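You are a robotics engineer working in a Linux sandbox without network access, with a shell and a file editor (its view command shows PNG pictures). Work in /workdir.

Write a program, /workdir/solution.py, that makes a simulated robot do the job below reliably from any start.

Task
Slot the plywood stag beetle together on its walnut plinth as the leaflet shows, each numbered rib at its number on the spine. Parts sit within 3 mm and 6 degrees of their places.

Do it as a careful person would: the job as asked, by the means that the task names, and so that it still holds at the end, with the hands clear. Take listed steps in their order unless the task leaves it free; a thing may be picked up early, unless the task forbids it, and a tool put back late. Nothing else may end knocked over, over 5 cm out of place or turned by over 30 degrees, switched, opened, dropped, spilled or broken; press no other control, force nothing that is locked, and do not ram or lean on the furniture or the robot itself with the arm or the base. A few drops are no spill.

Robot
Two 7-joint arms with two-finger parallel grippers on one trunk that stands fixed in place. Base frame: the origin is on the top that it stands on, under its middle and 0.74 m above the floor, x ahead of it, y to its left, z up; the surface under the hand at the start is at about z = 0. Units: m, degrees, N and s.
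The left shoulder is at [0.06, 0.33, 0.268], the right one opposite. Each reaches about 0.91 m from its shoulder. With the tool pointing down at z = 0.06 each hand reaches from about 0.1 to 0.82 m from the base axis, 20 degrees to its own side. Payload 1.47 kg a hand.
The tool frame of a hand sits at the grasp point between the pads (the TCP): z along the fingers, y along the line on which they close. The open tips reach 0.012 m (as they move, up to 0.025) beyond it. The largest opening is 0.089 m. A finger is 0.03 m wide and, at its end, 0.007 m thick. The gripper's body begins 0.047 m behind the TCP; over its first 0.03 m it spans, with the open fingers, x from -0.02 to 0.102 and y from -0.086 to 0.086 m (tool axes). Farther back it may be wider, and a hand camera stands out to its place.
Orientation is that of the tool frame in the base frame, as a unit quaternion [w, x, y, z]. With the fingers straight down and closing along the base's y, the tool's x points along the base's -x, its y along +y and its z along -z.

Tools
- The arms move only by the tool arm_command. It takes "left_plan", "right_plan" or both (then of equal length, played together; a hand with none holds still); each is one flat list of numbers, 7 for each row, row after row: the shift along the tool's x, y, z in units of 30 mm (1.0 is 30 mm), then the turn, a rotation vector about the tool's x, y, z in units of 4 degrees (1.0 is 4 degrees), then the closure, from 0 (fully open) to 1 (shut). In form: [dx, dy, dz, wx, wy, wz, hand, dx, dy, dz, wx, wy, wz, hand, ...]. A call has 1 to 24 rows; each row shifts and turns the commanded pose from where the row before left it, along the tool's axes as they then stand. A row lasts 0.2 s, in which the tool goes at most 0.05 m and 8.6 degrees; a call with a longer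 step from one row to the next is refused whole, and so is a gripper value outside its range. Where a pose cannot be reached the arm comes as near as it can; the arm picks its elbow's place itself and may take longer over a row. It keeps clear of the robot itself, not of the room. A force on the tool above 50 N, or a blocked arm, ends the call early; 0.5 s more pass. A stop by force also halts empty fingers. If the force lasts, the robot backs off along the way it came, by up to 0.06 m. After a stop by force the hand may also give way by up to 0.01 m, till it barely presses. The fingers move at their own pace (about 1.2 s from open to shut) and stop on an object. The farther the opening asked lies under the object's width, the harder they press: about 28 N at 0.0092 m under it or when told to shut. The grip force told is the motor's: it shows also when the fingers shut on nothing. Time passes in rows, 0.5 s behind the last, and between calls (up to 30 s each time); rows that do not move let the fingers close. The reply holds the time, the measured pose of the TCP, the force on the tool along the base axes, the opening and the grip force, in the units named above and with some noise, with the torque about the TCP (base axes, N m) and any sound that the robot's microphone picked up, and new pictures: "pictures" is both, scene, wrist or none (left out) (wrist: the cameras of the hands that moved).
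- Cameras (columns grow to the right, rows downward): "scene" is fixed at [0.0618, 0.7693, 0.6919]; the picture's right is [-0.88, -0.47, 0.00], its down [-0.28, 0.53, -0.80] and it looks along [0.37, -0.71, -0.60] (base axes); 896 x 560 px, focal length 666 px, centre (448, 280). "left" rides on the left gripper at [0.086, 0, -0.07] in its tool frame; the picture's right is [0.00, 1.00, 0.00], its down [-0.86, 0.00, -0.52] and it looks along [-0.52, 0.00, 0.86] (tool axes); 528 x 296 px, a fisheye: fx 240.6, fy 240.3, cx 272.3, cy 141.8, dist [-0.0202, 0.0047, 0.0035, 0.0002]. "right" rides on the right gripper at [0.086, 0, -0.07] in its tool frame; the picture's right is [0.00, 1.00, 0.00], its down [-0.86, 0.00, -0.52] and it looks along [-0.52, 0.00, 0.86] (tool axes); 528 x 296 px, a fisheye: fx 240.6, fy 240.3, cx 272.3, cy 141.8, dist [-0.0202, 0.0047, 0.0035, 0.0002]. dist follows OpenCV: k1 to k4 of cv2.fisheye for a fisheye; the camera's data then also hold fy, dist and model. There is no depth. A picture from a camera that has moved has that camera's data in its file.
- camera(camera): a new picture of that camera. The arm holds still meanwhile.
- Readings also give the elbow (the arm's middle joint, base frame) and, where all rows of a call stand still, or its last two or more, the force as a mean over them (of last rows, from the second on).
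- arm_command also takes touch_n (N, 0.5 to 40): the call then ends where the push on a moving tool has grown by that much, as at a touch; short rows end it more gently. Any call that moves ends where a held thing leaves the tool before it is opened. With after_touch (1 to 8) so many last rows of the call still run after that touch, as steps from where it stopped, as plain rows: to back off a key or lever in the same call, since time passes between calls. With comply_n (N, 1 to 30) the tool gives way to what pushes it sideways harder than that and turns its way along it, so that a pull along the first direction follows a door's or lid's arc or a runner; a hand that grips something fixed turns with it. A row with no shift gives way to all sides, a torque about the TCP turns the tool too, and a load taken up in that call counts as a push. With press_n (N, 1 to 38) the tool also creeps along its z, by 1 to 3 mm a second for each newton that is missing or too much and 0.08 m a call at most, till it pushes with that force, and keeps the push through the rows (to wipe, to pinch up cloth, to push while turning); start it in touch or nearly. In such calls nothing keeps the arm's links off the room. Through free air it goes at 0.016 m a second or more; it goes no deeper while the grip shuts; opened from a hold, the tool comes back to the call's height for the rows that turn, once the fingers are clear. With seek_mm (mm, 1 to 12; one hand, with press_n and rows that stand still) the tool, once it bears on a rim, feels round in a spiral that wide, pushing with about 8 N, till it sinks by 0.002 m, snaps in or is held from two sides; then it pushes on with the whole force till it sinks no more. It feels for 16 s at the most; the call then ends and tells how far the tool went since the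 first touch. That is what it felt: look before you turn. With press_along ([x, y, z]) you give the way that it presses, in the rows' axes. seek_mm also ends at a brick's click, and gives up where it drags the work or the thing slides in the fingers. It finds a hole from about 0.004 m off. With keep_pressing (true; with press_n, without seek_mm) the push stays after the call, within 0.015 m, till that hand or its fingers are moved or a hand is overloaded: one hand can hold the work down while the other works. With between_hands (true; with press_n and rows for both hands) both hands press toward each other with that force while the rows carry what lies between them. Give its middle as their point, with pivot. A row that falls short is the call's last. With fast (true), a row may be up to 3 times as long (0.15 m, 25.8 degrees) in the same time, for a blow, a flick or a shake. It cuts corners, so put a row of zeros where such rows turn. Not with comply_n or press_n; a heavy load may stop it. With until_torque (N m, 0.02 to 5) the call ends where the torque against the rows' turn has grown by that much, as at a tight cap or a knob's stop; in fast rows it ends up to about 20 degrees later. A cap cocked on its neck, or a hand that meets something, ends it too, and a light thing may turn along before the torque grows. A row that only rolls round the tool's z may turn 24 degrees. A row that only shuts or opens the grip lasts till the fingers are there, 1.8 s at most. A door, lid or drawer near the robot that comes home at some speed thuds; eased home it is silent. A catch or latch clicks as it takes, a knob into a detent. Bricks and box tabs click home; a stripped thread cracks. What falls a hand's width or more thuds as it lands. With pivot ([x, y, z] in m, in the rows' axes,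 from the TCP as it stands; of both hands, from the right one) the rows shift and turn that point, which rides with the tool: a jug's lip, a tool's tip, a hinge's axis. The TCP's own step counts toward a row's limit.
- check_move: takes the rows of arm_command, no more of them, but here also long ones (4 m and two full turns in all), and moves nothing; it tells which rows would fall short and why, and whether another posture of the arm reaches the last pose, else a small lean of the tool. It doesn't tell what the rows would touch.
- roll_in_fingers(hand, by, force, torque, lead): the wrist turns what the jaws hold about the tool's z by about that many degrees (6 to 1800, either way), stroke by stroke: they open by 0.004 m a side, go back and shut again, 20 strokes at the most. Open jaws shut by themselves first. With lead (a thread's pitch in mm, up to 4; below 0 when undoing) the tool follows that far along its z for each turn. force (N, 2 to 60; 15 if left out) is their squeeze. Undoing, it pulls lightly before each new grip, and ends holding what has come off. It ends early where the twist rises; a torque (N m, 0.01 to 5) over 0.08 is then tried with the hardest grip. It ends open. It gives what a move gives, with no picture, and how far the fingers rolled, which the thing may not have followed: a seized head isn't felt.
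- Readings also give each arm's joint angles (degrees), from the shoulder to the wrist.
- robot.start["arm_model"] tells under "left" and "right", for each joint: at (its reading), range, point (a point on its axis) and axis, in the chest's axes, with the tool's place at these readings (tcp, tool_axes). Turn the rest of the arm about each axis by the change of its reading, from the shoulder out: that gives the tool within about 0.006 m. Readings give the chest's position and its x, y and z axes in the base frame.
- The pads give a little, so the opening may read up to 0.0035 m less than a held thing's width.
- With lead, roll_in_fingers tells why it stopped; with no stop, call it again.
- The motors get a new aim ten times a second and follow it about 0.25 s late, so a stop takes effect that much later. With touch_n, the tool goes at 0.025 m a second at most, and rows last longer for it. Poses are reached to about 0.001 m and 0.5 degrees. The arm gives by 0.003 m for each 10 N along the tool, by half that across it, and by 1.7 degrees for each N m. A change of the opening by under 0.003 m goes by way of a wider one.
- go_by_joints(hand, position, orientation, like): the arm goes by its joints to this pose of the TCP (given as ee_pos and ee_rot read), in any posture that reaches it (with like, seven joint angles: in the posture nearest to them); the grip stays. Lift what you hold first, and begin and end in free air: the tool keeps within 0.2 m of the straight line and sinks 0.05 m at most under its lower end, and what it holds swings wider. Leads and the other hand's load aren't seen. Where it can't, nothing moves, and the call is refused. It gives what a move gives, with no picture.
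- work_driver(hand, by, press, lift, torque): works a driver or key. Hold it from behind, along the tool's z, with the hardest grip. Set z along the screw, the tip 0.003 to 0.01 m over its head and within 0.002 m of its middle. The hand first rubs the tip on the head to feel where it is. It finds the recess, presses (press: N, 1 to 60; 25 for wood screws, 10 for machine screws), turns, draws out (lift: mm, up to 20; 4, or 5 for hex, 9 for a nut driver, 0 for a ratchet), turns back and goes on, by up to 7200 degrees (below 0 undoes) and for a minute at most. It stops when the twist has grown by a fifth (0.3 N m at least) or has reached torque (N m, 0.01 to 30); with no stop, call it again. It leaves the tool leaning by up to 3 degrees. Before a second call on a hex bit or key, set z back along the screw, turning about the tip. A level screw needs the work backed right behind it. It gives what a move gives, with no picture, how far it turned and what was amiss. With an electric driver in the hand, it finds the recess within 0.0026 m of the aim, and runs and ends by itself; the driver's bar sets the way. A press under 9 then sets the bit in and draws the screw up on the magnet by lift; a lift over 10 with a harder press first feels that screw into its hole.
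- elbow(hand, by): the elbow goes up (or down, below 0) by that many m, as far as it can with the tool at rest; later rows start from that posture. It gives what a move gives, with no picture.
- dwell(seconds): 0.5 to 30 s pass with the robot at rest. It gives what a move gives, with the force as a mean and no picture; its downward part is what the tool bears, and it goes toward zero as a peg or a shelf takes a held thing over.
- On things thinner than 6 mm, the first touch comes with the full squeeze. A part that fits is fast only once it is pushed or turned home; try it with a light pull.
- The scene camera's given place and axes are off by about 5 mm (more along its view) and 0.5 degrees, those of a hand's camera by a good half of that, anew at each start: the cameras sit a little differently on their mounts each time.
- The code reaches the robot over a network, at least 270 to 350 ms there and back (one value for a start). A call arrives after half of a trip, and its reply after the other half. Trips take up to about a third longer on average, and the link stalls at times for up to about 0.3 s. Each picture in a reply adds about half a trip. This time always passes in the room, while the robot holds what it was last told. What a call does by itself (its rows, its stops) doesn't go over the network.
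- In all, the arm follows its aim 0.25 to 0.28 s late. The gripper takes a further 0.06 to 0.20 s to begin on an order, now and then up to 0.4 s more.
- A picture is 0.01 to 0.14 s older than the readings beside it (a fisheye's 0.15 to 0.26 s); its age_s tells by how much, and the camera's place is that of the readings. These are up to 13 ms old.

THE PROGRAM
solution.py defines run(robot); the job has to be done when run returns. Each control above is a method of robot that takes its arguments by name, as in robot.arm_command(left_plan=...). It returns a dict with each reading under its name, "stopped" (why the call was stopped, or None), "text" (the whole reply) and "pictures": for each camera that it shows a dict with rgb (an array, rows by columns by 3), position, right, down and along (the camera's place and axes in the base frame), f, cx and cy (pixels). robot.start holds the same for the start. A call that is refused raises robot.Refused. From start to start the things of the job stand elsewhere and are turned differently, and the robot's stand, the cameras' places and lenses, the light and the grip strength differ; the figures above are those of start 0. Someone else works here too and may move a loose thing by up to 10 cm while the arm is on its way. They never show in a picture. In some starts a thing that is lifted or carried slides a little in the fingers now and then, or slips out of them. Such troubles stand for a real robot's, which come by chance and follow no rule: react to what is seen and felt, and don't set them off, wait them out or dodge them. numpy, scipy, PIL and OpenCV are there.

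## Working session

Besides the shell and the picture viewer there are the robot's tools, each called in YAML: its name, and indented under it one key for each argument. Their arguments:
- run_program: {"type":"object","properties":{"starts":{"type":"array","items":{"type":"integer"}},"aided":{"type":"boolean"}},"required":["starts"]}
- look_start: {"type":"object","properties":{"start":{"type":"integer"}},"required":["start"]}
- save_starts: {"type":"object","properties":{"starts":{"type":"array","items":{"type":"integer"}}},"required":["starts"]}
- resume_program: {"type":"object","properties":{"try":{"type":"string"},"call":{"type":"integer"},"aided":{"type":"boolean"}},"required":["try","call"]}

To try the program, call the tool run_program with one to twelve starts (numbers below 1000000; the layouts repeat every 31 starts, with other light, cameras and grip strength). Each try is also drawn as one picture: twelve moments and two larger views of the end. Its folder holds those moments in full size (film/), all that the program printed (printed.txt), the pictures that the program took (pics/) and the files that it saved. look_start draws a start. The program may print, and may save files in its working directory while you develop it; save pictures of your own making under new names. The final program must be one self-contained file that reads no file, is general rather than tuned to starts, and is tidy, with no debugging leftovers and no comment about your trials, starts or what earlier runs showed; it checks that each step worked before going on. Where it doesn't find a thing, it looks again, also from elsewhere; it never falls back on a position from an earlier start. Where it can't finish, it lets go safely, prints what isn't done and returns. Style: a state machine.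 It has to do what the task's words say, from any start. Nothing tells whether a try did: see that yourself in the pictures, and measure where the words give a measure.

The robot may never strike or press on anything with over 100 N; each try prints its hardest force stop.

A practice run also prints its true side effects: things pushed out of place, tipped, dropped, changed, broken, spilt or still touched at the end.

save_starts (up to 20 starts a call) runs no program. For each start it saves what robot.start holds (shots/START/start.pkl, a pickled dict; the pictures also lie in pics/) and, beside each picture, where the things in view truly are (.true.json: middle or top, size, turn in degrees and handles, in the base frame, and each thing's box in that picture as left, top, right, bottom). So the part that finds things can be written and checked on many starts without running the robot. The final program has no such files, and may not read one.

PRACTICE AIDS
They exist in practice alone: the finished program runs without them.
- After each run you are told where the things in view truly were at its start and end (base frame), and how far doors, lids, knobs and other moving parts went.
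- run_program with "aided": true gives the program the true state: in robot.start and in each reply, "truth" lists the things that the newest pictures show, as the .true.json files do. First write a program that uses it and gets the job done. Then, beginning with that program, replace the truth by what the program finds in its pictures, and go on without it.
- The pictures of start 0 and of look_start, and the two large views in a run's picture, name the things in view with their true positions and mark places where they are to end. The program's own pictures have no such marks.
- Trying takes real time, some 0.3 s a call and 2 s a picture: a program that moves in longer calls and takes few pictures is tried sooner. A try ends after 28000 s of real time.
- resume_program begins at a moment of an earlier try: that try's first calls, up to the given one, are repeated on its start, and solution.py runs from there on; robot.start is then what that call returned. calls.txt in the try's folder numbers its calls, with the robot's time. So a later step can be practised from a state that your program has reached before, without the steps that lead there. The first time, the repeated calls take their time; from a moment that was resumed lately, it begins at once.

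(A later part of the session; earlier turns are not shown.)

run_program:
  starts: [0,1,4,5,7,11,14,17,21,24,27,30]
  aided: true

```text
start 0: the program ran to its end; ended at 55 s after 26 calls; force stops 0; side effects: none; picture: runs/012_start0/film.png
truly, at the start (base frame, m): walnut plinth middle [0.31, -0.072, 0.012], turned -91.0 degrees; wide leg arch middle [0.461, 0.227, 0.036], turned -93.0 degrees; medium leg arch middle [0.471, 0.353, 0.035], turned -93.0 degrees; narrow leg arch middle [0.421, 0.229, 0.035], turned -93.0 degrees; shell rib middle [0.301, 0.361, 0.022], turned -93.0 degrees; shell rib middle [0.301, 0.235, 0.026], turned -93.0 degrees; shell rib middle [0.369, 0.358, 0.03], turned -93.0 degrees; shell rib middle [0.437, 0.355, 0.032], turned -93.0 degrees; shell rib middle [0.381, 0.231, 0.033], turned -93.0 degrees; shell rib middle [0.403, 0.356, 0.032], turned -93.0 degrees; chest rib middle [0.341, 0.233, 0.028], turned -93.0 degrees; chest rib middle [0.335, 0.359, 0.026], turned -93.0 degrees; neck piece middle [0.189, 0.055, 0.012], turned 28.0 degrees; feeler piece middle [0.261, 0.237, 0.023], turned -93.0 degrees; spine piece middle [0.465, -0.379, 0.042], turned -81.0 degrees; wing rail middle [0.411, -0.323, 0.026], turned -81.0 degrees
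truly, at the end (base frame, m): walnut plinth middle [0.31, -0.072, 0.012], turned -91.0 degrees; wide leg arch middle [0.461, 0.227, 0.036], turned -93.0 degrees; medium leg arch middle [0.471, 0.353, 0.035], turned -93.0 degrees; narrow leg arch middle [0.421, 0.229, 0.035], turned -93.0 degrees; shell rib middle [0.301, 0.361, 0.022], turned -93.0 degrees; shell rib middle [0.301, 0.235, 0.026], turned -93.0 degrees; shell rib middle [0.369, 0.358, 0.03], turned -93.0 degrees; shell rib middle [0.437, 0.355, 0.032], turned -93.0 degrees; shell rib middle [0.381, 0.231, 0.033], turned -93.0 degrees; shell rib middle [0.403, 0.356, 0.032], turned -93.0 degrees; chest rib middle [0.341, 0.233, 0.028], turned -93.0 degrees; chest rib middle [0.335, 0.359, 0.026], turned -93.0 degrees; neck piece middle [0.189, 0.055, 0.012], turned 28.0 degrees; feeler piece middle [0.261, 0.237, 0.023], turned -93.0 degrees; spine piece middle [0.465, -0.379, 0.042], turned -81.0 degrees; wing rail middle [0.411, -0.323, 0.026], turned -81.0 degrees

start 1: the program crashed; ended at 50 s after 23 calls; force stops 0; side effects: none; picture: runs/012_start1/film.png
truly, at the start (base frame, m): walnut plinth middle [0.318, 0.172, 0.012], turned -66.0 degrees; wide leg arch middle [0.461, 0.422, 0.036], turned -90.0 degrees; medium leg arch middle [0.465, 0.548, 0.035], turned -90.0 degrees; narrow leg arch middle [0.421, 0.422, 0.035], turned -90.0 degrees; shell rib middle [0.295, 0.548, 0.022], turned -90.0 degrees; shell rib middle [0.301, 0.422, 0.026], turned -90.0 degrees; shell rib middle [0.363, 0.548, 0.03], turned -90.0 degrees; shell rib middle [0.431, 0.548, 0.032], turned -90.0 degrees; shell rib middle [0.381, 0.422, 0.033], turned -90.0 degrees; shell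 rib middle [0.397, 0.548, 0.032], turned -90.0 degrees; chest rib middle [0.341, 0.422, 0.028], turned -90.0 degrees; chest rib middle [0.329, 0.548, 0.026], turned -90.0 degrees; neck piece middle [0.602, 0.431, 0.012], turned 167.0 degrees; feeler piece middle [0.261, 0.422, 0.023], turned -90.0 degrees; spine piece middle [0.463, -0.157, 0.042], turned -90.0 degrees; wing rail middle [0.418, -0.093, 0.026], turned -90.0 degrees
truly, at the end (base frame, m): walnut plinth middle [0.318, 0.172, 0.012], turned -66.0 degrees; wide leg arch middle [0.461, 0.422, 0.036], turned -90.0 degrees; medium leg arch middle [0.465, 0.548, 0.035], turned -90.0 degrees; narrow leg arch middle [0.421, 0.422, 0.035], turned -90.0 degrees; shell rib middle [0.295, 0.548, 0.022], turned -90.0 degrees; shell rib middle [0.301, 0.422, 0.026], turned -90.0 degrees; shell rib middle [0.363, 0.548, 0.03], turned -90.0 degrees; shell rib middle [0.431, 0.548, 0.032], turned -90.0 degrees; shell rib middle [0.381, 0.422, 0.033], turned -90.0 degrees; shell rib middle [0.397, 0.548, 0.032], turned -90.0 degrees; chest rib middle [0.341, 0.422, 0.028], turned -90.0 degrees; chest rib middle [0.329, 0.548, 0.026], turned -90.0 degrees; neck piece middle [0.602, 0.431, 0.012], turned 167.0 degrees; feeler piece middle [0.261, 0.422, 0.023], turned -90.0 degrees; spine piece middle [0.463, -0.157, 0.042], turned -90.0 degrees; wing rail middle [0.418, -0.093, 0.026], turned -90.0 degrees
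Traceback (most recent call last):
  File "solution.py", line 928, in run
    try: a.look(c,d,[az,az+20,az-20],el)
         ~~~~~~^^^^^^^^^^^^^^^^^^^^^^^^^
  File "solution.py", line 877, in look
    self.go(*min(options, key=lambda option: option[0])[1:])
    ~~~~~~~^^^^^^^^^^^^^^^^^^^^^^^^^^^^^^^^^^^^^^^^^^^^^^^^^
  File "solution.py", line 843, in go
    arrived = arrived and self.swing(pose, posture)
                          ~~~~~~~~~~^^^^^^^^^^^^^^^
  File "solution.py", line 849, in swing
    reply = self.call("go_by_joints", hand=self.name, position=(pose[:3, 3] / 1000).tolist(),
  File "solution.py", line 899, in _rec_call
    r = _call(self, control, **a)
  File "solution.py", line 719, in call
    reply = getattr(self.robot, control)(**arguments)
Refused: it found no way there; nothing moved

start 4: the program ran to its end; ended at 56 s after 27 calls; force stops 0; side effects: none; picture: runs/012_start4/film.png
truly, at the start (base frame, m): walnut plinth middle [0.293, -0.083, 0.012], turned -30.0 degrees; wide leg arch middle [0.461, 0.122, 0.036], turned -90.0 degrees; medium leg arch middle [0.465, 0.248, 0.035], turned -90.0 degrees; narrow leg arch middle [0.421, 0.122, 0.035], turned -90.0 degrees; shell rib middle [0.295, 0.248, 0.022], turned -90.0 degrees; shell rib middle [0.301, 0.122, 0.026], turned -90.0 degrees; shell rib middle [0.363, 0.248, 0.03], turned -90.0 degrees; shell rib middle [0.431, 0.248, 0.032], turned -90.0 degrees; shell rib middle [0.381, 0.122, 0.033], turned -90.0 degrees; shell rib middle [0.397, 0.248, 0.032], turned -90.0 degrees; chest rib middle [0.341, 0.122, 0.028], turned -90.0 degrees; chest rib middle [0.329, 0.248, 0.026], turned -90.0 degrees; neck piece middle [0.522, 0.232, 0.012], turned -175.0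 degrees; feeler piece middle [0.261, 0.122, 0.023], turned -90.0 degrees; spine piece middle [0.474, -0.451, 0.042], turned -89.0 degrees; wing rail middle [0.428, -0.388, 0.026], turned -89.0 degrees
truly, at the end (base frame, m): walnut plinth middle [0.293, -0.083, 0.012], turned -30.0 degrees; wide leg arch middle [0.461, 0.122, 0.036], turned -90.0 degrees; medium leg arch middle [0.465, 0.248, 0.035], turned -90.0 degrees; narrow leg arch middle [0.421, 0.122, 0.035], turned -90.0 degrees; shell rib middle [0.295, 0.248, 0.022], turned -90.0 degrees; shell rib middle [0.301, 0.122, 0.026], turned -90.0 degrees; shell rib middle [0.363, 0.248, 0.03], turned -90.0 degrees; shell rib middle [0.431, 0.248, 0.032], turned -90.0 degrees; shell rib middle [0.381, 0.122, 0.033], turned -90.0 degrees; shell rib middle [0.397, 0.248, 0.032], turned -90.0 degrees; chest rib middle [0.341, 0.122, 0.028], turned -90.0 degrees; chest rib middle [0.329, 0.248, 0.026], turned -90.0 degrees; neck piece middle [0.522, 0.232, 0.012], turned -175.0 degrees; feeler piece middle [0.261, 0.122, 0.023], turned -90.0 degrees; spine piece middle [0.474, -0.451, 0.042], turned -89.0 degrees; wing rail middle [0.428, -0.388, 0.026], turned -89.0 degrees

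start 5: the program ran to its end; ended at 58 s after 26 calls; force stops 0; side effects: none; picture: runs/012_start5/film.png
truly, at the start (base frame, m): walnut plinth middle [0.374, -0.088, 0.012], turned 172.0 degrees; wide leg arch middle [0.456, 0.126, 0.036], turned -96.0 degrees; medium leg arch middle [0.473, 0.251, 0.035], turned -96.0 degrees; narrow leg arch middle [0.416, 0.131, 0.035], turned -96.0 degrees; shell rib middle [0.304, 0.269, 0.022], turned -96.0 degrees; shell rib middle [0.296, 0.143, 0.026], turned -96.0 degrees; shell rib middle [0.371, 0.262, 0.03], turned -96.0 degrees; shell rib middle [0.439, 0.255, 0.032], turned -96.0 degrees; shell rib middle [0.376, 0.135, 0.033], turned -96.0 degrees; shell rib middle [0.405, 0.258, 0.032], turned -96.0 degrees; chest rib middle [0.336, 0.139, 0.028], turned -96.0 degrees; chest rib middle [0.337, 0.265, 0.026], turned -96.0 degrees; neck piece middle [0.211, -0.11, 0.012], turned -55.0 degrees; feeler piece middle [0.257, 0.147, 0.023], turned -96.0 degrees; spine piece middle [0.428, -0.452, 0.042], turned -83.0 degrees; wing rail middle [0.375, -0.394, 0.026], turned -83.0 degrees
truly, at the end (base frame, m): walnut plinth middle [0.374, -0.088, 0.012], turned 172.0 degrees; wide leg arch middle [0.456, 0.126, 0.036], turned -96.0 degrees; medium leg arch middle [0.473, 0.251, 0.035], turned -96.0 degrees; narrow leg arch middle [0.416, 0.131, 0.035], turned -96.0 degrees; shell rib middle [0.304, 0.269, 0.022], turned -96.0 degrees; shell rib middle [0.296, 0.143, 0.026], turned -96.0 degrees; shell rib middle [0.371, 0.262, 0.03], turned -96.0 degrees; shell rib middle [0.439, 0.255, 0.032], turned -96.0 degrees; shell rib middle [0.376, 0.135, 0.033], turned -96.0 degrees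; shell rib middle [0.405, 0.258, 0.032], turned -96.0 degrees; chest rib middle [0.336, 0.139, 0.028], turned -96.0 degrees; chest rib middle [0.337, 0.265, 0.026], turned -96.0 degrees; neck piece middle [0.211, -0.11, 0.012], turned -55.0 degrees; feeler piece middle [0.257, 0.147, 0.023], turned -96.0 degrees; spine piece middle [0.428, -0.452, 0.042], turned -83.0 degrees; wing rail middle [0.375, -0.394, 0.026], turned -83.0 degrees

start 7: the program ran to its end; ended at 44 s after 21 calls; force stops 0; side effects: none; picture: runs/012_start7/film.png
truly, at the start (base frame, m): walnut plinth middle [0.244, 0.264, 0.012], turned -90.0 degrees; wide leg arch middle [0.422, 0.536, 0.036], turned -90.0 degrees; medium leg arch middle [0.427, 0.662, 0.035], turned -90.0 degrees; narrow leg arch middle [0.382, 0.536, 0.035], turned -90.0 degrees; shell rib middle [0.257, 0.663, 0.022], turned -90.0 degrees; shell rib middle [0.262, 0.537, 0.026], turned -90.0 degrees; shell rib middle [0.325, 0.663, 0.03], turned -90.0 degrees; shell rib middle [0.393, 0.662, 0.032], turned -90.0 degrees; shell rib middle [0.342, 0.537, 0.033], turned -90.0 degrees; shell rib middle [0.359, 0.663, 0.032], turned -90.0 degrees; chest rib middle [0.302, 0.537, 0.028], turned -90.0 degrees; chest rib middle [0.291, 0.663, 0.026], turned -90.0 degrees; neck piece middle [0.149, 0.497, 0.012], turned 47.0 degrees; feeler piece middle [0.222, 0.537, 0.023], turned -90.0 degrees; spine piece middle [0.368, -0.113, 0.042], turned -91.0 degrees; wing rail middle [0.324, -0.049, 0.026], turned -91.0 degrees
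truly, at the end (base frame, m): walnut plinth middle [0.244, 0.264, 0.012], turned -90.0 degrees; wide leg arch middle [0.422, 0.536, 0.036], turned -90.0 degrees; medium leg arch middle [0.427, 0.662, 0.035], turned -90.0 degrees; narrow leg arch middle [0.382, 0.536, 0.035], turned -90.0 degrees; shell rib middle [0.257, 0.663, 0.022], turned -90.0 degrees; shell rib middle [0.262, 0.537, 0.026], turned -90.0 degrees; shell rib middle [0.325, 0.663, 0.03], turned -90.0 degrees; shell rib middle [0.393, 0.662, 0.032], turned -90.0 degrees; shell rib middle [0.342, 0.537, 0.033], turned -90.0 degrees; shell rib middle [0.359, 0.663, 0.032], turned -90.0 degrees; chest rib middle [0.302, 0.537, 0.028], turned -90.0 degrees; chest rib middle [0.291, 0.663, 0.026], turned -90.0 degrees; neck piece middle [0.149, 0.497, 0.012], turned 47.0 degrees; feeler piece middle [0.222, 0.537, 0.023], turned -90.0 degrees; spine piece middle [0.368, -0.113, 0.042], turned -91.0 degrees; wing rail middle [0.324, -0.049, 0.026], turned -91.0 degrees
right -100.0 the right arm cannot look there
left 100.0 the right arm was stopped on its way
left 180.0 the left arm cannot look there
left -100.0 the right arm was stopped on its way

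start 11: the program crashed; ended at 38 s after 18 calls; force stops 0; side effects: none; picture: runs/012_start11/film.png
truly, at the start (base frame, m): walnut plinth middle [0.258, 0.239, 0.012], turned 12.0 degrees; wide leg arch middle [0.411, 0.53, 0.036], turned -90.0 degrees; medium leg arch middle [0.416, 0.656, 0.035], turned -90.0 degrees; narrow leg arch middle [0.371, 0.53, 0.035], turned -90.0 degrees; shell rib middle [0.246, 0.657, 0.022], turned -90.0 degrees; shell rib middle [0.251, 0.531, 0.026], turned -90.0 degrees; shell rib middle [0.314, 0.657, 0.03], turned -90.0 degrees; shell rib middle [0.382, 0.656, 0.032], turned -90.0 degrees; shell rib middle [0.331, 0.531, 0.033], turned -90.0 degrees; shell rib middle [0.348, 0.657, 0.032], turned -90.0 degrees; chest rib middle [0.291, 0.531, 0.028], turned -90.0 degrees; chest rib middle [0.28, 0.657, 0.026], turned -90.0 degrees; neck piece middle [0.068, 0.505, 0.012], turned -163.0 degrees; feeler piece middle [0.211, 0.531, 0.023], turned -90.0 degrees; spine piece middle [0.382, -0.112, 0.042], turned -91.0 degrees; wing rail middle [0.338, -0.048, 0.026], turned -91.0 degrees
truly, at the end (base frame, m): walnut plinth middle [0.258, 0.239, 0.012], turned 12.0 degrees; wide leg arch middle [0.411, 0.53, 0.036], turned -90.0 degrees; medium leg arch middle [0.416, 0.656, 0.035], turned -90.0 degrees; narrow leg arch middle [0.371, 0.53, 0.035], turned -90.0 degrees; shell rib middle [0.246, 0.657, 0.022], turned -90.0 degrees; shell rib middle [0.251, 0.531, 0.026], turned -90.0 degrees; shell rib middle [0.314, 0.657, 0.03], turned -90.0 degrees; shell rib middle [0.382, 0.656, 0.032], turned -90.0 degrees; shell rib middle [0.331, 0.531, 0.033], turned -90.0 degrees; shell rib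 middle [0.348, 0.657, 0.032], turned -90.0 degrees; chest rib middle [0.291, 0.531, 0.028], turned -90.0 degrees; chest rib middle [0.28, 0.657, 0.026], turned -90.0 degrees; neck piece middle [0.068, 0.505, 0.012], turned -163.0 degrees; feeler piece middle [0.211, 0.531, 0.023], turned -90.0 degrees; spine piece middle [0.382, -0.112, 0.042], turned -91.0 degrees; wing rail middle [0.338, -0.048, 0.026], turned -91.0 degrees
Traceback (most recent call last):
  File "solution.py", line 928, in run
    try: a.look(c,d,[az,az+20,az-20],el)
         ~~~~~~^^^^^^^^^^^^^^^^^^^^^^^^^
  File "solution.py", line 877, in look
    self.go(*min(options, key=lambda option: option[0])[1:])
    ~~~~~~~^^^^^^^^^^^^^^^^^^^^^^^^^^^^^^^^^^^^^^^^^^^^^^^^^
  File "solution.py", line 843, in go
    arrived = arrived and self.swing(pose, posture)
                          ~~~~~~~~~~^^^^^^^^^^^^^^^
  File "solution.py", line 849, in swing
    reply = self.call("go_by_joints", hand=self.name, position=(pose[:3, 3] / 1000).tolist(),
  File "solution.py", line 899, in _rec_call
    r = _call(self, control, **a)
  File "solution.py", line 719, in call
    reply = getattr(self.robot, control)(**arguments)
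Refused: it found no way there; nothing moved

start 14: the program crashed; ended at 54 s after 25 calls; force stops 0; side effects: none; picture: runs/012_start14/film.png
truly, at the start (base frame, m): walnut plinth middle [0.317, 0.218, 0.012], turned -93.0 degrees; wide leg arch middle [0.478, 0.474, 0.036], turned -86.0 degrees; medium leg arch middle [0.473, 0.6, 0.035], turned -86.0 degrees; narrow leg arch middle [0.438, 0.471, 0.035], turned -86.0 degrees; shell rib middle [0.303, 0.588, 0.022], turned -86.0 degrees; shell rib middle [0.318, 0.463, 0.026], turned -86.0 degrees; shell rib middle [0.371, 0.593, 0.03], turned -86.0 degrees; shell rib middle [0.439, 0.598, 0.032], turned -86.0 degrees; shell rib middle [0.398, 0.469, 0.033], turned -86.0 degrees; shell rib middle [0.405, 0.595, 0.032], turned -86.0 degrees; chest rib middle [0.358, 0.466, 0.028], turned -86.0 degrees; chest rib middle [0.337, 0.591, 0.026], turned -86.0 degrees; neck piece middle [0.146, 0.217, 0.012], turned 95.0 degrees; feeler piece middle [0.278, 0.46, 0.023], turned -86.0 degrees; spine piece middle [0.447, -0.151, 0.042], turned -91.0 degrees; wing rail middle [0.403, -0.087, 0.026], turned -91.0 degrees
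truly, at the end (base frame, m): walnut plinth middle [0.317, 0.218, 0.012], turned -93.0 degrees; wide leg arch middle [0.478, 0.474, 0.036], turned -86.0 degrees; medium leg arch middle [0.473, 0.6, 0.035], turned -86.0 degrees; narrow leg arch middle [0.438, 0.471, 0.035], turned -86.0 degrees; shell rib middle [0.303, 0.588, 0.022], turned -86.0 degrees; shell rib middle [0.318, 0.463, 0.026], turned -86.0 degrees; shell rib middle [0.371, 0.593, 0.03], turned -86.0 degrees; shell rib middle [0.439, 0.598, 0.032], turned -86.0 degrees; shell rib middle [0.398, 0.469, 0.033], turned -86.0 degrees; shell rib middle [0.405, 0.595, 0.032], turned -86.0 degrees; chest rib middle [0.358, 0.466, 0.028], turned -86.0 degrees; chest rib middle [0.337, 0.591, 0.026], turned -86.0 degrees; neck piece middle [0.146, 0.217, 0.012], turned 95.0 degrees; feeler piece middle [0.278, 0.46, 0.023], turned -86.0 degrees; spine piece middle [0.447, -0.151, 0.042], turned -91.0 degrees; wing rail middle [0.403, -0.087, 0.026], turned -91.0 degrees
left 180.0 the left arm cannot look there
Traceback (most recent call last):
  File "solution.py", line 932, in run
    try: L.look(n[:3,3]+(0,0,12),170,[heading(n)+s for s in(90,-90,60,-60,120,-120)],55)
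         ~~~~~~^^^^^^^^^^^^^^^^^^^^^^^^^^^^^^^^^^^^^^^^^^^^^^^^^^^^^^^^^^^^^^^^^^^^^^^^^
  File "solution.py", line 877, in look
    self.go(*min(options, key=lambda option: option[0])[1:])
    ~~~~~~~^^^^^^^^^^^^^^^^^^^^^^^^^^^^^^^^^^^^^^^^^^^^^^^^^
  File "solution.py", line 843, in go
    arrived = arrived and self.swing(pose, posture)
                          ~~~~~~~~~~^^^^^^^^^^^^^^^
  File "solution.py", line 849, in swing
    reply = self.call("go_by_joints", hand=self.name, position=(pose[:3, 3] / 1000).tolist(),
  File "solution.py", line 899, in _rec_call
    r = _call(self, control, **a)
  File "solution.py", line 719, in call
    reply = getattr(self.robot, control)(**arguments)
Refused: it found no way there; nothing moved

start 17: the program crashed; ended at 53 s after 24 calls; force stops 0; side effects: none; picture: runs/012_start17/film.png
truly, at the start (base frame, m): walnut plinth middle [0.312, 0.172, 0.012], turned -131.0 degrees; wide leg arch middle [0.465, 0.429, 0.036], turned -89.0 degrees; medium leg arch middle [0.467, 0.555, 0.035], turned -89.0 degrees; narrow leg arch middle [0.425, 0.428, 0.035], turned -89.0 degrees; shell rib middle [0.297, 0.552, 0.022], turned -89.0 degrees; shell rib middle [0.305, 0.426, 0.026], turned -89.0 degrees; shell rib middle [0.365, 0.553, 0.03], turned -89.0 degrees; shell rib middle [0.433, 0.555, 0.032], turned -89.0 degrees; shell rib middle [0.385, 0.428, 0.033], turned -89.0 degrees; shell rib middle [0.399, 0.554, 0.032], turned -89.0 degrees; chest rib middle [0.345, 0.427, 0.028], turned -89.0 degrees; chest rib middle [0.331, 0.553, 0.026], turned -89.0 degrees; neck piece middle [0.165, 0.347, 0.012], turned 83.0 degrees; feeler piece middle [0.265, 0.425, 0.023], turned -89.0 degrees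; spine piece middle [0.431, -0.168, 0.042], turned -95.0 degrees; wing rail middle [0.392, -0.1, 0.026], turned -95.0 degrees
truly, at the end (base frame, m): walnut plinth middle [0.312, 0.172, 0.012], turned -131.0 degrees; wide leg arch middle [0.465, 0.429, 0.036], turned -89.0 degrees; medium leg arch middle [0.467, 0.555, 0.035], turned -89.0 degrees; narrow leg arch middle [0.425, 0.428, 0.035], turned -89.0 degrees; shell rib middle [0.297, 0.552, 0.022], turned -89.0 degrees; shell rib middle [0.305, 0.426, 0.026], turned -89.0 degrees; shell rib middle [0.365, 0.553, 0.03], turned -89.0 degrees; shell rib middle [0.433, 0.555, 0.032], turned -89.0 degrees; shell rib middle [0.385, 0.428, 0.033], turned -89.0 degrees; shell rib middle [0.399, 0.554, 0.032], turned -89.0 degrees; chest rib middle [0.345, 0.427, 0.028], turned -89.0 degrees; chest rib middle [0.331, 0.553, 0.026], turned -89.0 degrees; neck piece middle [0.165, 0.347, 0.012], turned 83.0 degrees; feeler piece middle [0.265, 0.425, 0.023], turned -89.0 degrees; spine piece middle [0.431, -0.168, 0.042], turned -95.0 degrees; wing rail middle [0.392, -0.1, 0.026], turned -95.0 degrees
Traceback (most recent call last):
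  File "solution.py", line 928, in run
    try: a.look(c,d,[az,az+20,az-20],el)
         ~~~~~~^^^^^^^^^^^^^^^^^^^^^^^^^
  File "solution.py", line 877, in look
    self.go(*min(options, key=lambda option: option[0])[1:])
    ~~~~~~~^^^^^^^^^^^^^^^^^^^^^^^^^^^^^^^^^^^^^^^^^^^^^^^^^
  File "solution.py", line 843, in go
    arrived = arrived and self.swing(pose, posture)
                          ~~~~~~~~~~^^^^^^^^^^^^^^^
  File "solution.py", line 849, in swing
    reply = self.call("go_by_joints", hand=self.name, position=(pose[:3, 3] / 1000).tolist(),
  File "solution.py", line 899, in _rec_call
    r = _call(self, control, **a)
  File "solution.py", line 719, in call
    reply = getattr(self.robot, control)(**arguments)
Refused: it found no way there; nothing moved

start 21: the program ran to its end; ended at 60 s after 27 calls; force stops 0; side effects: none; picture: runs/012_start21/film.png
truly, at the start (base frame, m): walnut plinth middle [0.307, 0.221, 0.012], turned 84.0 degrees; wide leg arch middle [0.461, 0.472, 0.036], turned -90.0 degrees; medium leg arch middle [0.465, 0.598, 0.035], turned -90.0 degrees; narrow leg arch middle [0.421, 0.472, 0.035], turned -90.0 degrees; shell rib middle [0.295, 0.598, 0.022], turned -90.0 degrees; shell rib middle [0.301, 0.472, 0.026], turned -90.0 degrees; shell rib middle [0.363, 0.598, 0.03], turned -90.0 degrees; shell rib middle [0.431, 0.598, 0.032], turned -90.0 degrees; shell rib middle [0.381, 0.472, 0.033], turned -90.0 degrees; shell rib middle [0.397, 0.598, 0.032], turned -90.0 degrees; chest rib middle [0.341, 0.472, 0.028], turned -90.0 degrees; chest rib middle [0.329, 0.598, 0.026], turned -90.0 degrees; neck piece middle [0.434, 0.706, 0.012], turned -6.0 degrees; feeler piece middle [0.261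, 0.472, 0.023], turned -90.0 degrees; spine piece middle [0.475, -0.094, 0.042], turned -88.0 degrees; wing rail middle [0.428, -0.032, 0.026], turned -88.0 degrees
truly, at the end (base frame, m): walnut plinth middle [0.307, 0.221, 0.012], turned 84.0 degrees; wide leg arch middle [0.461, 0.472, 0.036], turned -90.0 degrees; medium leg arch middle [0.465, 0.598, 0.035], turned -90.0 degrees; narrow leg arch middle [0.421, 0.472, 0.035], turned -90.0 degrees; shell rib middle [0.295, 0.598, 0.022], turned -90.0 degrees; shell rib middle [0.301, 0.472, 0.026], turned -90.0 degrees; shell rib middle [0.363, 0.598, 0.03], turned -90.0 degrees; shell rib middle [0.431, 0.598, 0.032], turned -90.0 degrees; shell rib middle [0.381, 0.472, 0.033], turned -90.0 degrees; shell rib middle [0.397, 0.598, 0.032], turned -90.0 degrees; chest rib middle [0.341, 0.472, 0.028], turned -90.0 degrees; chest rib middle [0.329, 0.598, 0.026], turned -90.0 degrees; neck piece middle [0.434, 0.706, 0.012], turned -6.0 degrees; feeler piece middle [0.261, 0.472, 0.023], turned -90.0 degrees; spine piece middle [0.475, -0.094, 0.042], turned -88.0 degrees; wing rail middle [0.428, -0.032, 0.026], turned -88.0 degrees
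left 180.0 the left arm cannot look there

start 24: the program crashed; ended at 36 s after 17 calls; force stops 0; side effects: none; picture: runs/012_start24/film.png
truly, at the start (base frame, m): walnut plinth middle [0.277, 0.269, 0.012], turned -16.0 degrees; wide leg arch middle [0.411, 0.472, 0.036], turned -90.0 degrees; medium leg arch middle [0.415, 0.598, 0.035], turned -90.0 degrees; narrow leg arch middle [0.371, 0.472, 0.035], turned -90.0 degrees; shell rib middle [0.245, 0.598, 0.022], turned -90.0 degrees; shell rib middle [0.251, 0.472, 0.026], turned -90.0 degrees; shell rib middle [0.313, 0.598, 0.03], turned -90.0 degrees; shell rib middle [0.381, 0.598, 0.032], turned -90.0 degrees; shell rib middle [0.331, 0.472, 0.033], turned -90.0 degrees; shell rib middle [0.347, 0.598, 0.032], turned -90.0 degrees; chest rib middle [0.291, 0.472, 0.028], turned -90.0 degrees; chest rib middle [0.279, 0.598, 0.026], turned -90.0 degrees; neck piece middle [0.37, 0.694, 0.012], turned 3.0 degrees; feeler piece middle [0.211, 0.472, 0.023], turned -90.0 degrees; spine piece middle [0.379, -0.151, 0.042], turned -105.0 degrees; wing rail middle [0.352, -0.078, 0.026], turned -105.0 degrees
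truly, at the end (base frame, m): walnut plinth middle [0.277, 0.269, 0.012], turned -16.0 degrees; wide leg arch middle [0.411, 0.472, 0.036], turned -90.0 degrees; medium leg arch middle [0.415, 0.598, 0.035], turned -90.0 degrees; narrow leg arch middle [0.371, 0.472, 0.035], turned -90.0 degrees; shell rib middle [0.245, 0.598, 0.022], turned -90.0 degrees; shell rib middle [0.251, 0.472, 0.026], turned -90.0 degrees; shell rib middle [0.313, 0.598, 0.03], turned -90.0 degrees; shell rib middle [0.381, 0.598, 0.032], turned -90.0 degrees; shell rib middle [0.331, 0.472, 0.033], turned -90.0 degrees; shell rib middle [0.347, 0.598, 0.032], turned -90.0 degrees; chest rib middle [0.291, 0.472, 0.028], turned -90.0 degrees; chest rib middle [0.279, 0.598, 0.026], turned -90.0 degrees; neck piece middle [0.37, 0.694, 0.012], turned 3.0 degrees; feeler piece middle [0.211, 0.472, 0.023], turned -90.0 degrees; spine piece middle [0.379, -0.151, 0.042], turned -105.0 degrees; wing rail middle [0.352, -0.078, 0.026], turned -105.0 degrees
right 100.00000000000001 the right arm finds no clear way
left 100.0 the right arm finds no clear way
left 180.0 the left arm cannot look there
left -100.0 the right arm finds no clear way
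Traceback (most recent call last):
  File "solution.py", line 932, in run
    try: L.look(n[:3,3]+(0,0,12),170,[heading(n)+s for s in(90,-90,60,-60,120,-120)],55)
         ~~~~~~^^^^^^^^^^^^^^^^^^^^^^^^^^^^^^^^^^^^^^^^^^^^^^^^^^^^^^^^^^^^^^^^^^^^^^^^^
  File "solution.py", line 877, in look
    self.go(*min(options, key=lambda option: option[0])[1:])
    ~~~~~~~^^^^^^^^^^^^^^^^^^^^^^^^^^^^^^^^^^^^^^^^^^^^^^^^^
  File "solution.py", line 843, in go
    arrived = arrived and self.swing(pose, posture)
                          ~~~~~~~~~~^^^^^^^^^^^^^^^
  File "solution.py", line 849, in swing
    reply = self.call("go_by_joints", hand=self.name, position=(pose[:3, 3] / 1000).tolist(),
  File "solution.py", line 899, in _rec_call
    r = _call(self, control, **a)
  File "solution.py", line 719, in call
    reply = getattr(self.robot, control)(**arguments)
Refused: it found no way there; nothing moved

start 27: the program ran to its end; ended at 53 s after 25 calls; force stops 0; side effects: none; picture: runs/012_start27/film.png
truly, at the start (base frame, m): walnut plinth middle [0.228, 0.197, 0.012], turned 101.0 degrees; wide leg arch middle [0.422, 0.488, 0.036], turned -92.0 degrees; medium leg arch middle [0.431, 0.614, 0.035], turned -92.0 degrees; narrow leg arch middle [0.382, 0.489, 0.035], turned -92.0 degrees; shell rib middle [0.261, 0.619, 0.022], turned -92.0 degrees; shell rib middle [0.263, 0.493, 0.026], turned -92.0 degrees; shell rib middle [0.329, 0.617, 0.03], turned -92.0 degrees; shell rib middle [0.397, 0.615, 0.032], turned -92.0 degrees; shell rib middle [0.343, 0.491, 0.033], turned -92.0 degrees; shell rib middle [0.363, 0.616, 0.032], turned -92.0 degrees; chest rib middle [0.303, 0.492, 0.028], turned -92.0 degrees; chest rib middle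 [0.295, 0.618, 0.026], turned -92.0 degrees; neck piece middle [0.241, 0.369, 0.012], turned -117.0 degrees; feeler piece middle [0.223, 0.495, 0.023], turned -92.0 degrees; spine piece middle [0.377, -0.116, 0.042], turned -92.0 degrees; wing rail middle [0.334, -0.05, 0.026], turned -92.0 degrees
truly, at the end (base frame, m): walnut plinth middle [0.228, 0.197, 0.012], turned 101.0 degrees; wide leg arch middle [0.422, 0.488, 0.036], turned -92.0 degrees; medium leg arch middle [0.431, 0.614, 0.035], turned -92.0 degrees; narrow leg arch middle [0.382, 0.489, 0.035], turned -92.0 degrees; shell rib middle [0.261, 0.619, 0.022], turned -92.0 degrees; shell rib middle [0.263, 0.493, 0.026], turned -92.0 degrees; shell rib middle [0.329, 0.617, 0.03], turned -92.0 degrees; shell rib middle [0.397, 0.615, 0.032], turned -92.0 degrees; shell rib middle [0.343, 0.491, 0.033], turned -92.0 degrees; shell rib middle [0.363, 0.616, 0.032], turned -92.0 degrees; chest rib middle [0.303, 0.492, 0.028], turned -92.0 degrees; chest rib middle [0.295, 0.618, 0.026], turned -92.0 degrees; neck piece middle [0.241, 0.369, 0.012], turned -117.0 degrees; feeler piece middle [0.223, 0.495, 0.023], turned -92.0 degrees; spine piece middle [0.377, -0.116, 0.042], turned -92.0 degrees; wing rail middle [0.334, -0.05, 0.026], turned -92.0 degrees
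right -100.0 the right arm cannot look there
left 180.0 the left arm cannot look there

start 30: the program ran to its end; ended at 51 s after 23 calls; force stops 0; side effects: none; picture: runs/012_start30/film.png
truly, at the start (base frame, m): walnut plinth middle [0.221, -0.076, 0.012], turned -20.0 degrees; wide leg arch middle [0.471, 0.183, 0.036], turned -89.0 degrees; medium leg arch middle [0.473, 0.309, 0.035], turned -89.0 degrees; narrow leg arch middle [0.431, 0.182, 0.035], turned -89.0 degrees; shell rib middle [0.303, 0.306, 0.022], turned -89.0 degrees; shell rib middle [0.311, 0.18, 0.026], turned -89.0 degrees; shell rib middle [0.371, 0.307, 0.03], turned -89.0 degrees; shell rib middle [0.439, 0.309, 0.032], turned -89.0 degrees; shell rib middle [0.391, 0.182, 0.033], turned -89.0 degrees; shell rib middle [0.405, 0.308, 0.032], turned -89.0 degrees; chest rib middle [0.351, 0.181, 0.028], turned -89.0 degrees; chest rib middle [0.337, 0.306, 0.026], turned -89.0 degrees; neck piece middle [0.438, 0.037, 0.012], turned 119.0 degrees; feeler piece middle [0.271, 0.179, 0.023], turned -89.0 degrees; spine piece middle [0.463, -0.457, 0.042], turned -90.0 degrees; wing rail middle [0.418, -0.393, 0.026], turned -90.0 degrees
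truly, at the end (base frame, m): walnut plinth middle [0.221, -0.076, 0.012], turned -20.0 degrees; wide leg arch middle [0.471, 0.183, 0.036], turned -89.0 degrees; medium leg arch middle [0.473, 0.309, 0.035], turned -89.0 degrees; narrow leg arch middle [0.431, 0.182, 0.035], turned -89.0 degrees; shell rib middle [0.303, 0.306, 0.022], turned -89.0 degrees; shell rib middle [0.311, 0.18, 0.026], turned -89.0 degrees; shell rib middle [0.371, 0.307, 0.03], turned -89.0 degrees; shell rib middle [0.391, 0.182, 0.033], turned -89.0 degrees; shell rib middle [0.405, 0.308, 0.032], turned -89.0 degrees; chest rib middle [0.351, 0.181, 0.028], turned -89.0 degrees; chest rib middle [0.337, 0.306, 0.026], turned -89.0 degrees; neck piece middle [0.438, 0.037, 0.012], turned 119.0 degrees; feeler piece middle [0.271, 0.179, 0.023], turned -89.0 degrees; spine piece middle [0.463, -0.457, 0.042], turned -90.0 degrees; wing rail middle [0.418, -0.393, 0.026], turned -90.0 degrees; wing rail middle [0.418, -0.517, 0.026], turned -90.0 degrees
left 100.0 the left arm cannot look there
```

```bash
cd /workdir && ls && ls src dev runs && wc -l src/*.py
```

```text
dev
lib_truth.py
log.txt
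pics
runs
shots
solution.py
src
start0
dev:
cal1.py
cal2.py
e1.py
e2.py
e3.py
e4.py
e5.py
e6.py
e7.py
e8.py
ed.py
off.py
parts1.py
rec.py
show.py
t1.py
t2.py
t3.py
t4.py
t5.py
xbase.py

runs:
003_start4
004_start0
005_start0
006_start0
007_start0
008_start0
009_start0
010_start0
011_start1
011_start2
012_start0
012_start1
012_start11
012_start14
012_start17
012_start21
012_start24
012_start27
012_start30
012_start4
012_start5
012_start7

src:
a_head.py
b_shapes.py
c_kit.py
d_vision.py
f_reach.py
g_arm.py
   63 src/a_head.py
  139 src/b_shapes.py
  155 src/c_kit.py
  193 src/d_vision.py
  124 src/f_reach.py
  206 src/g_arm.py
  880 total
```

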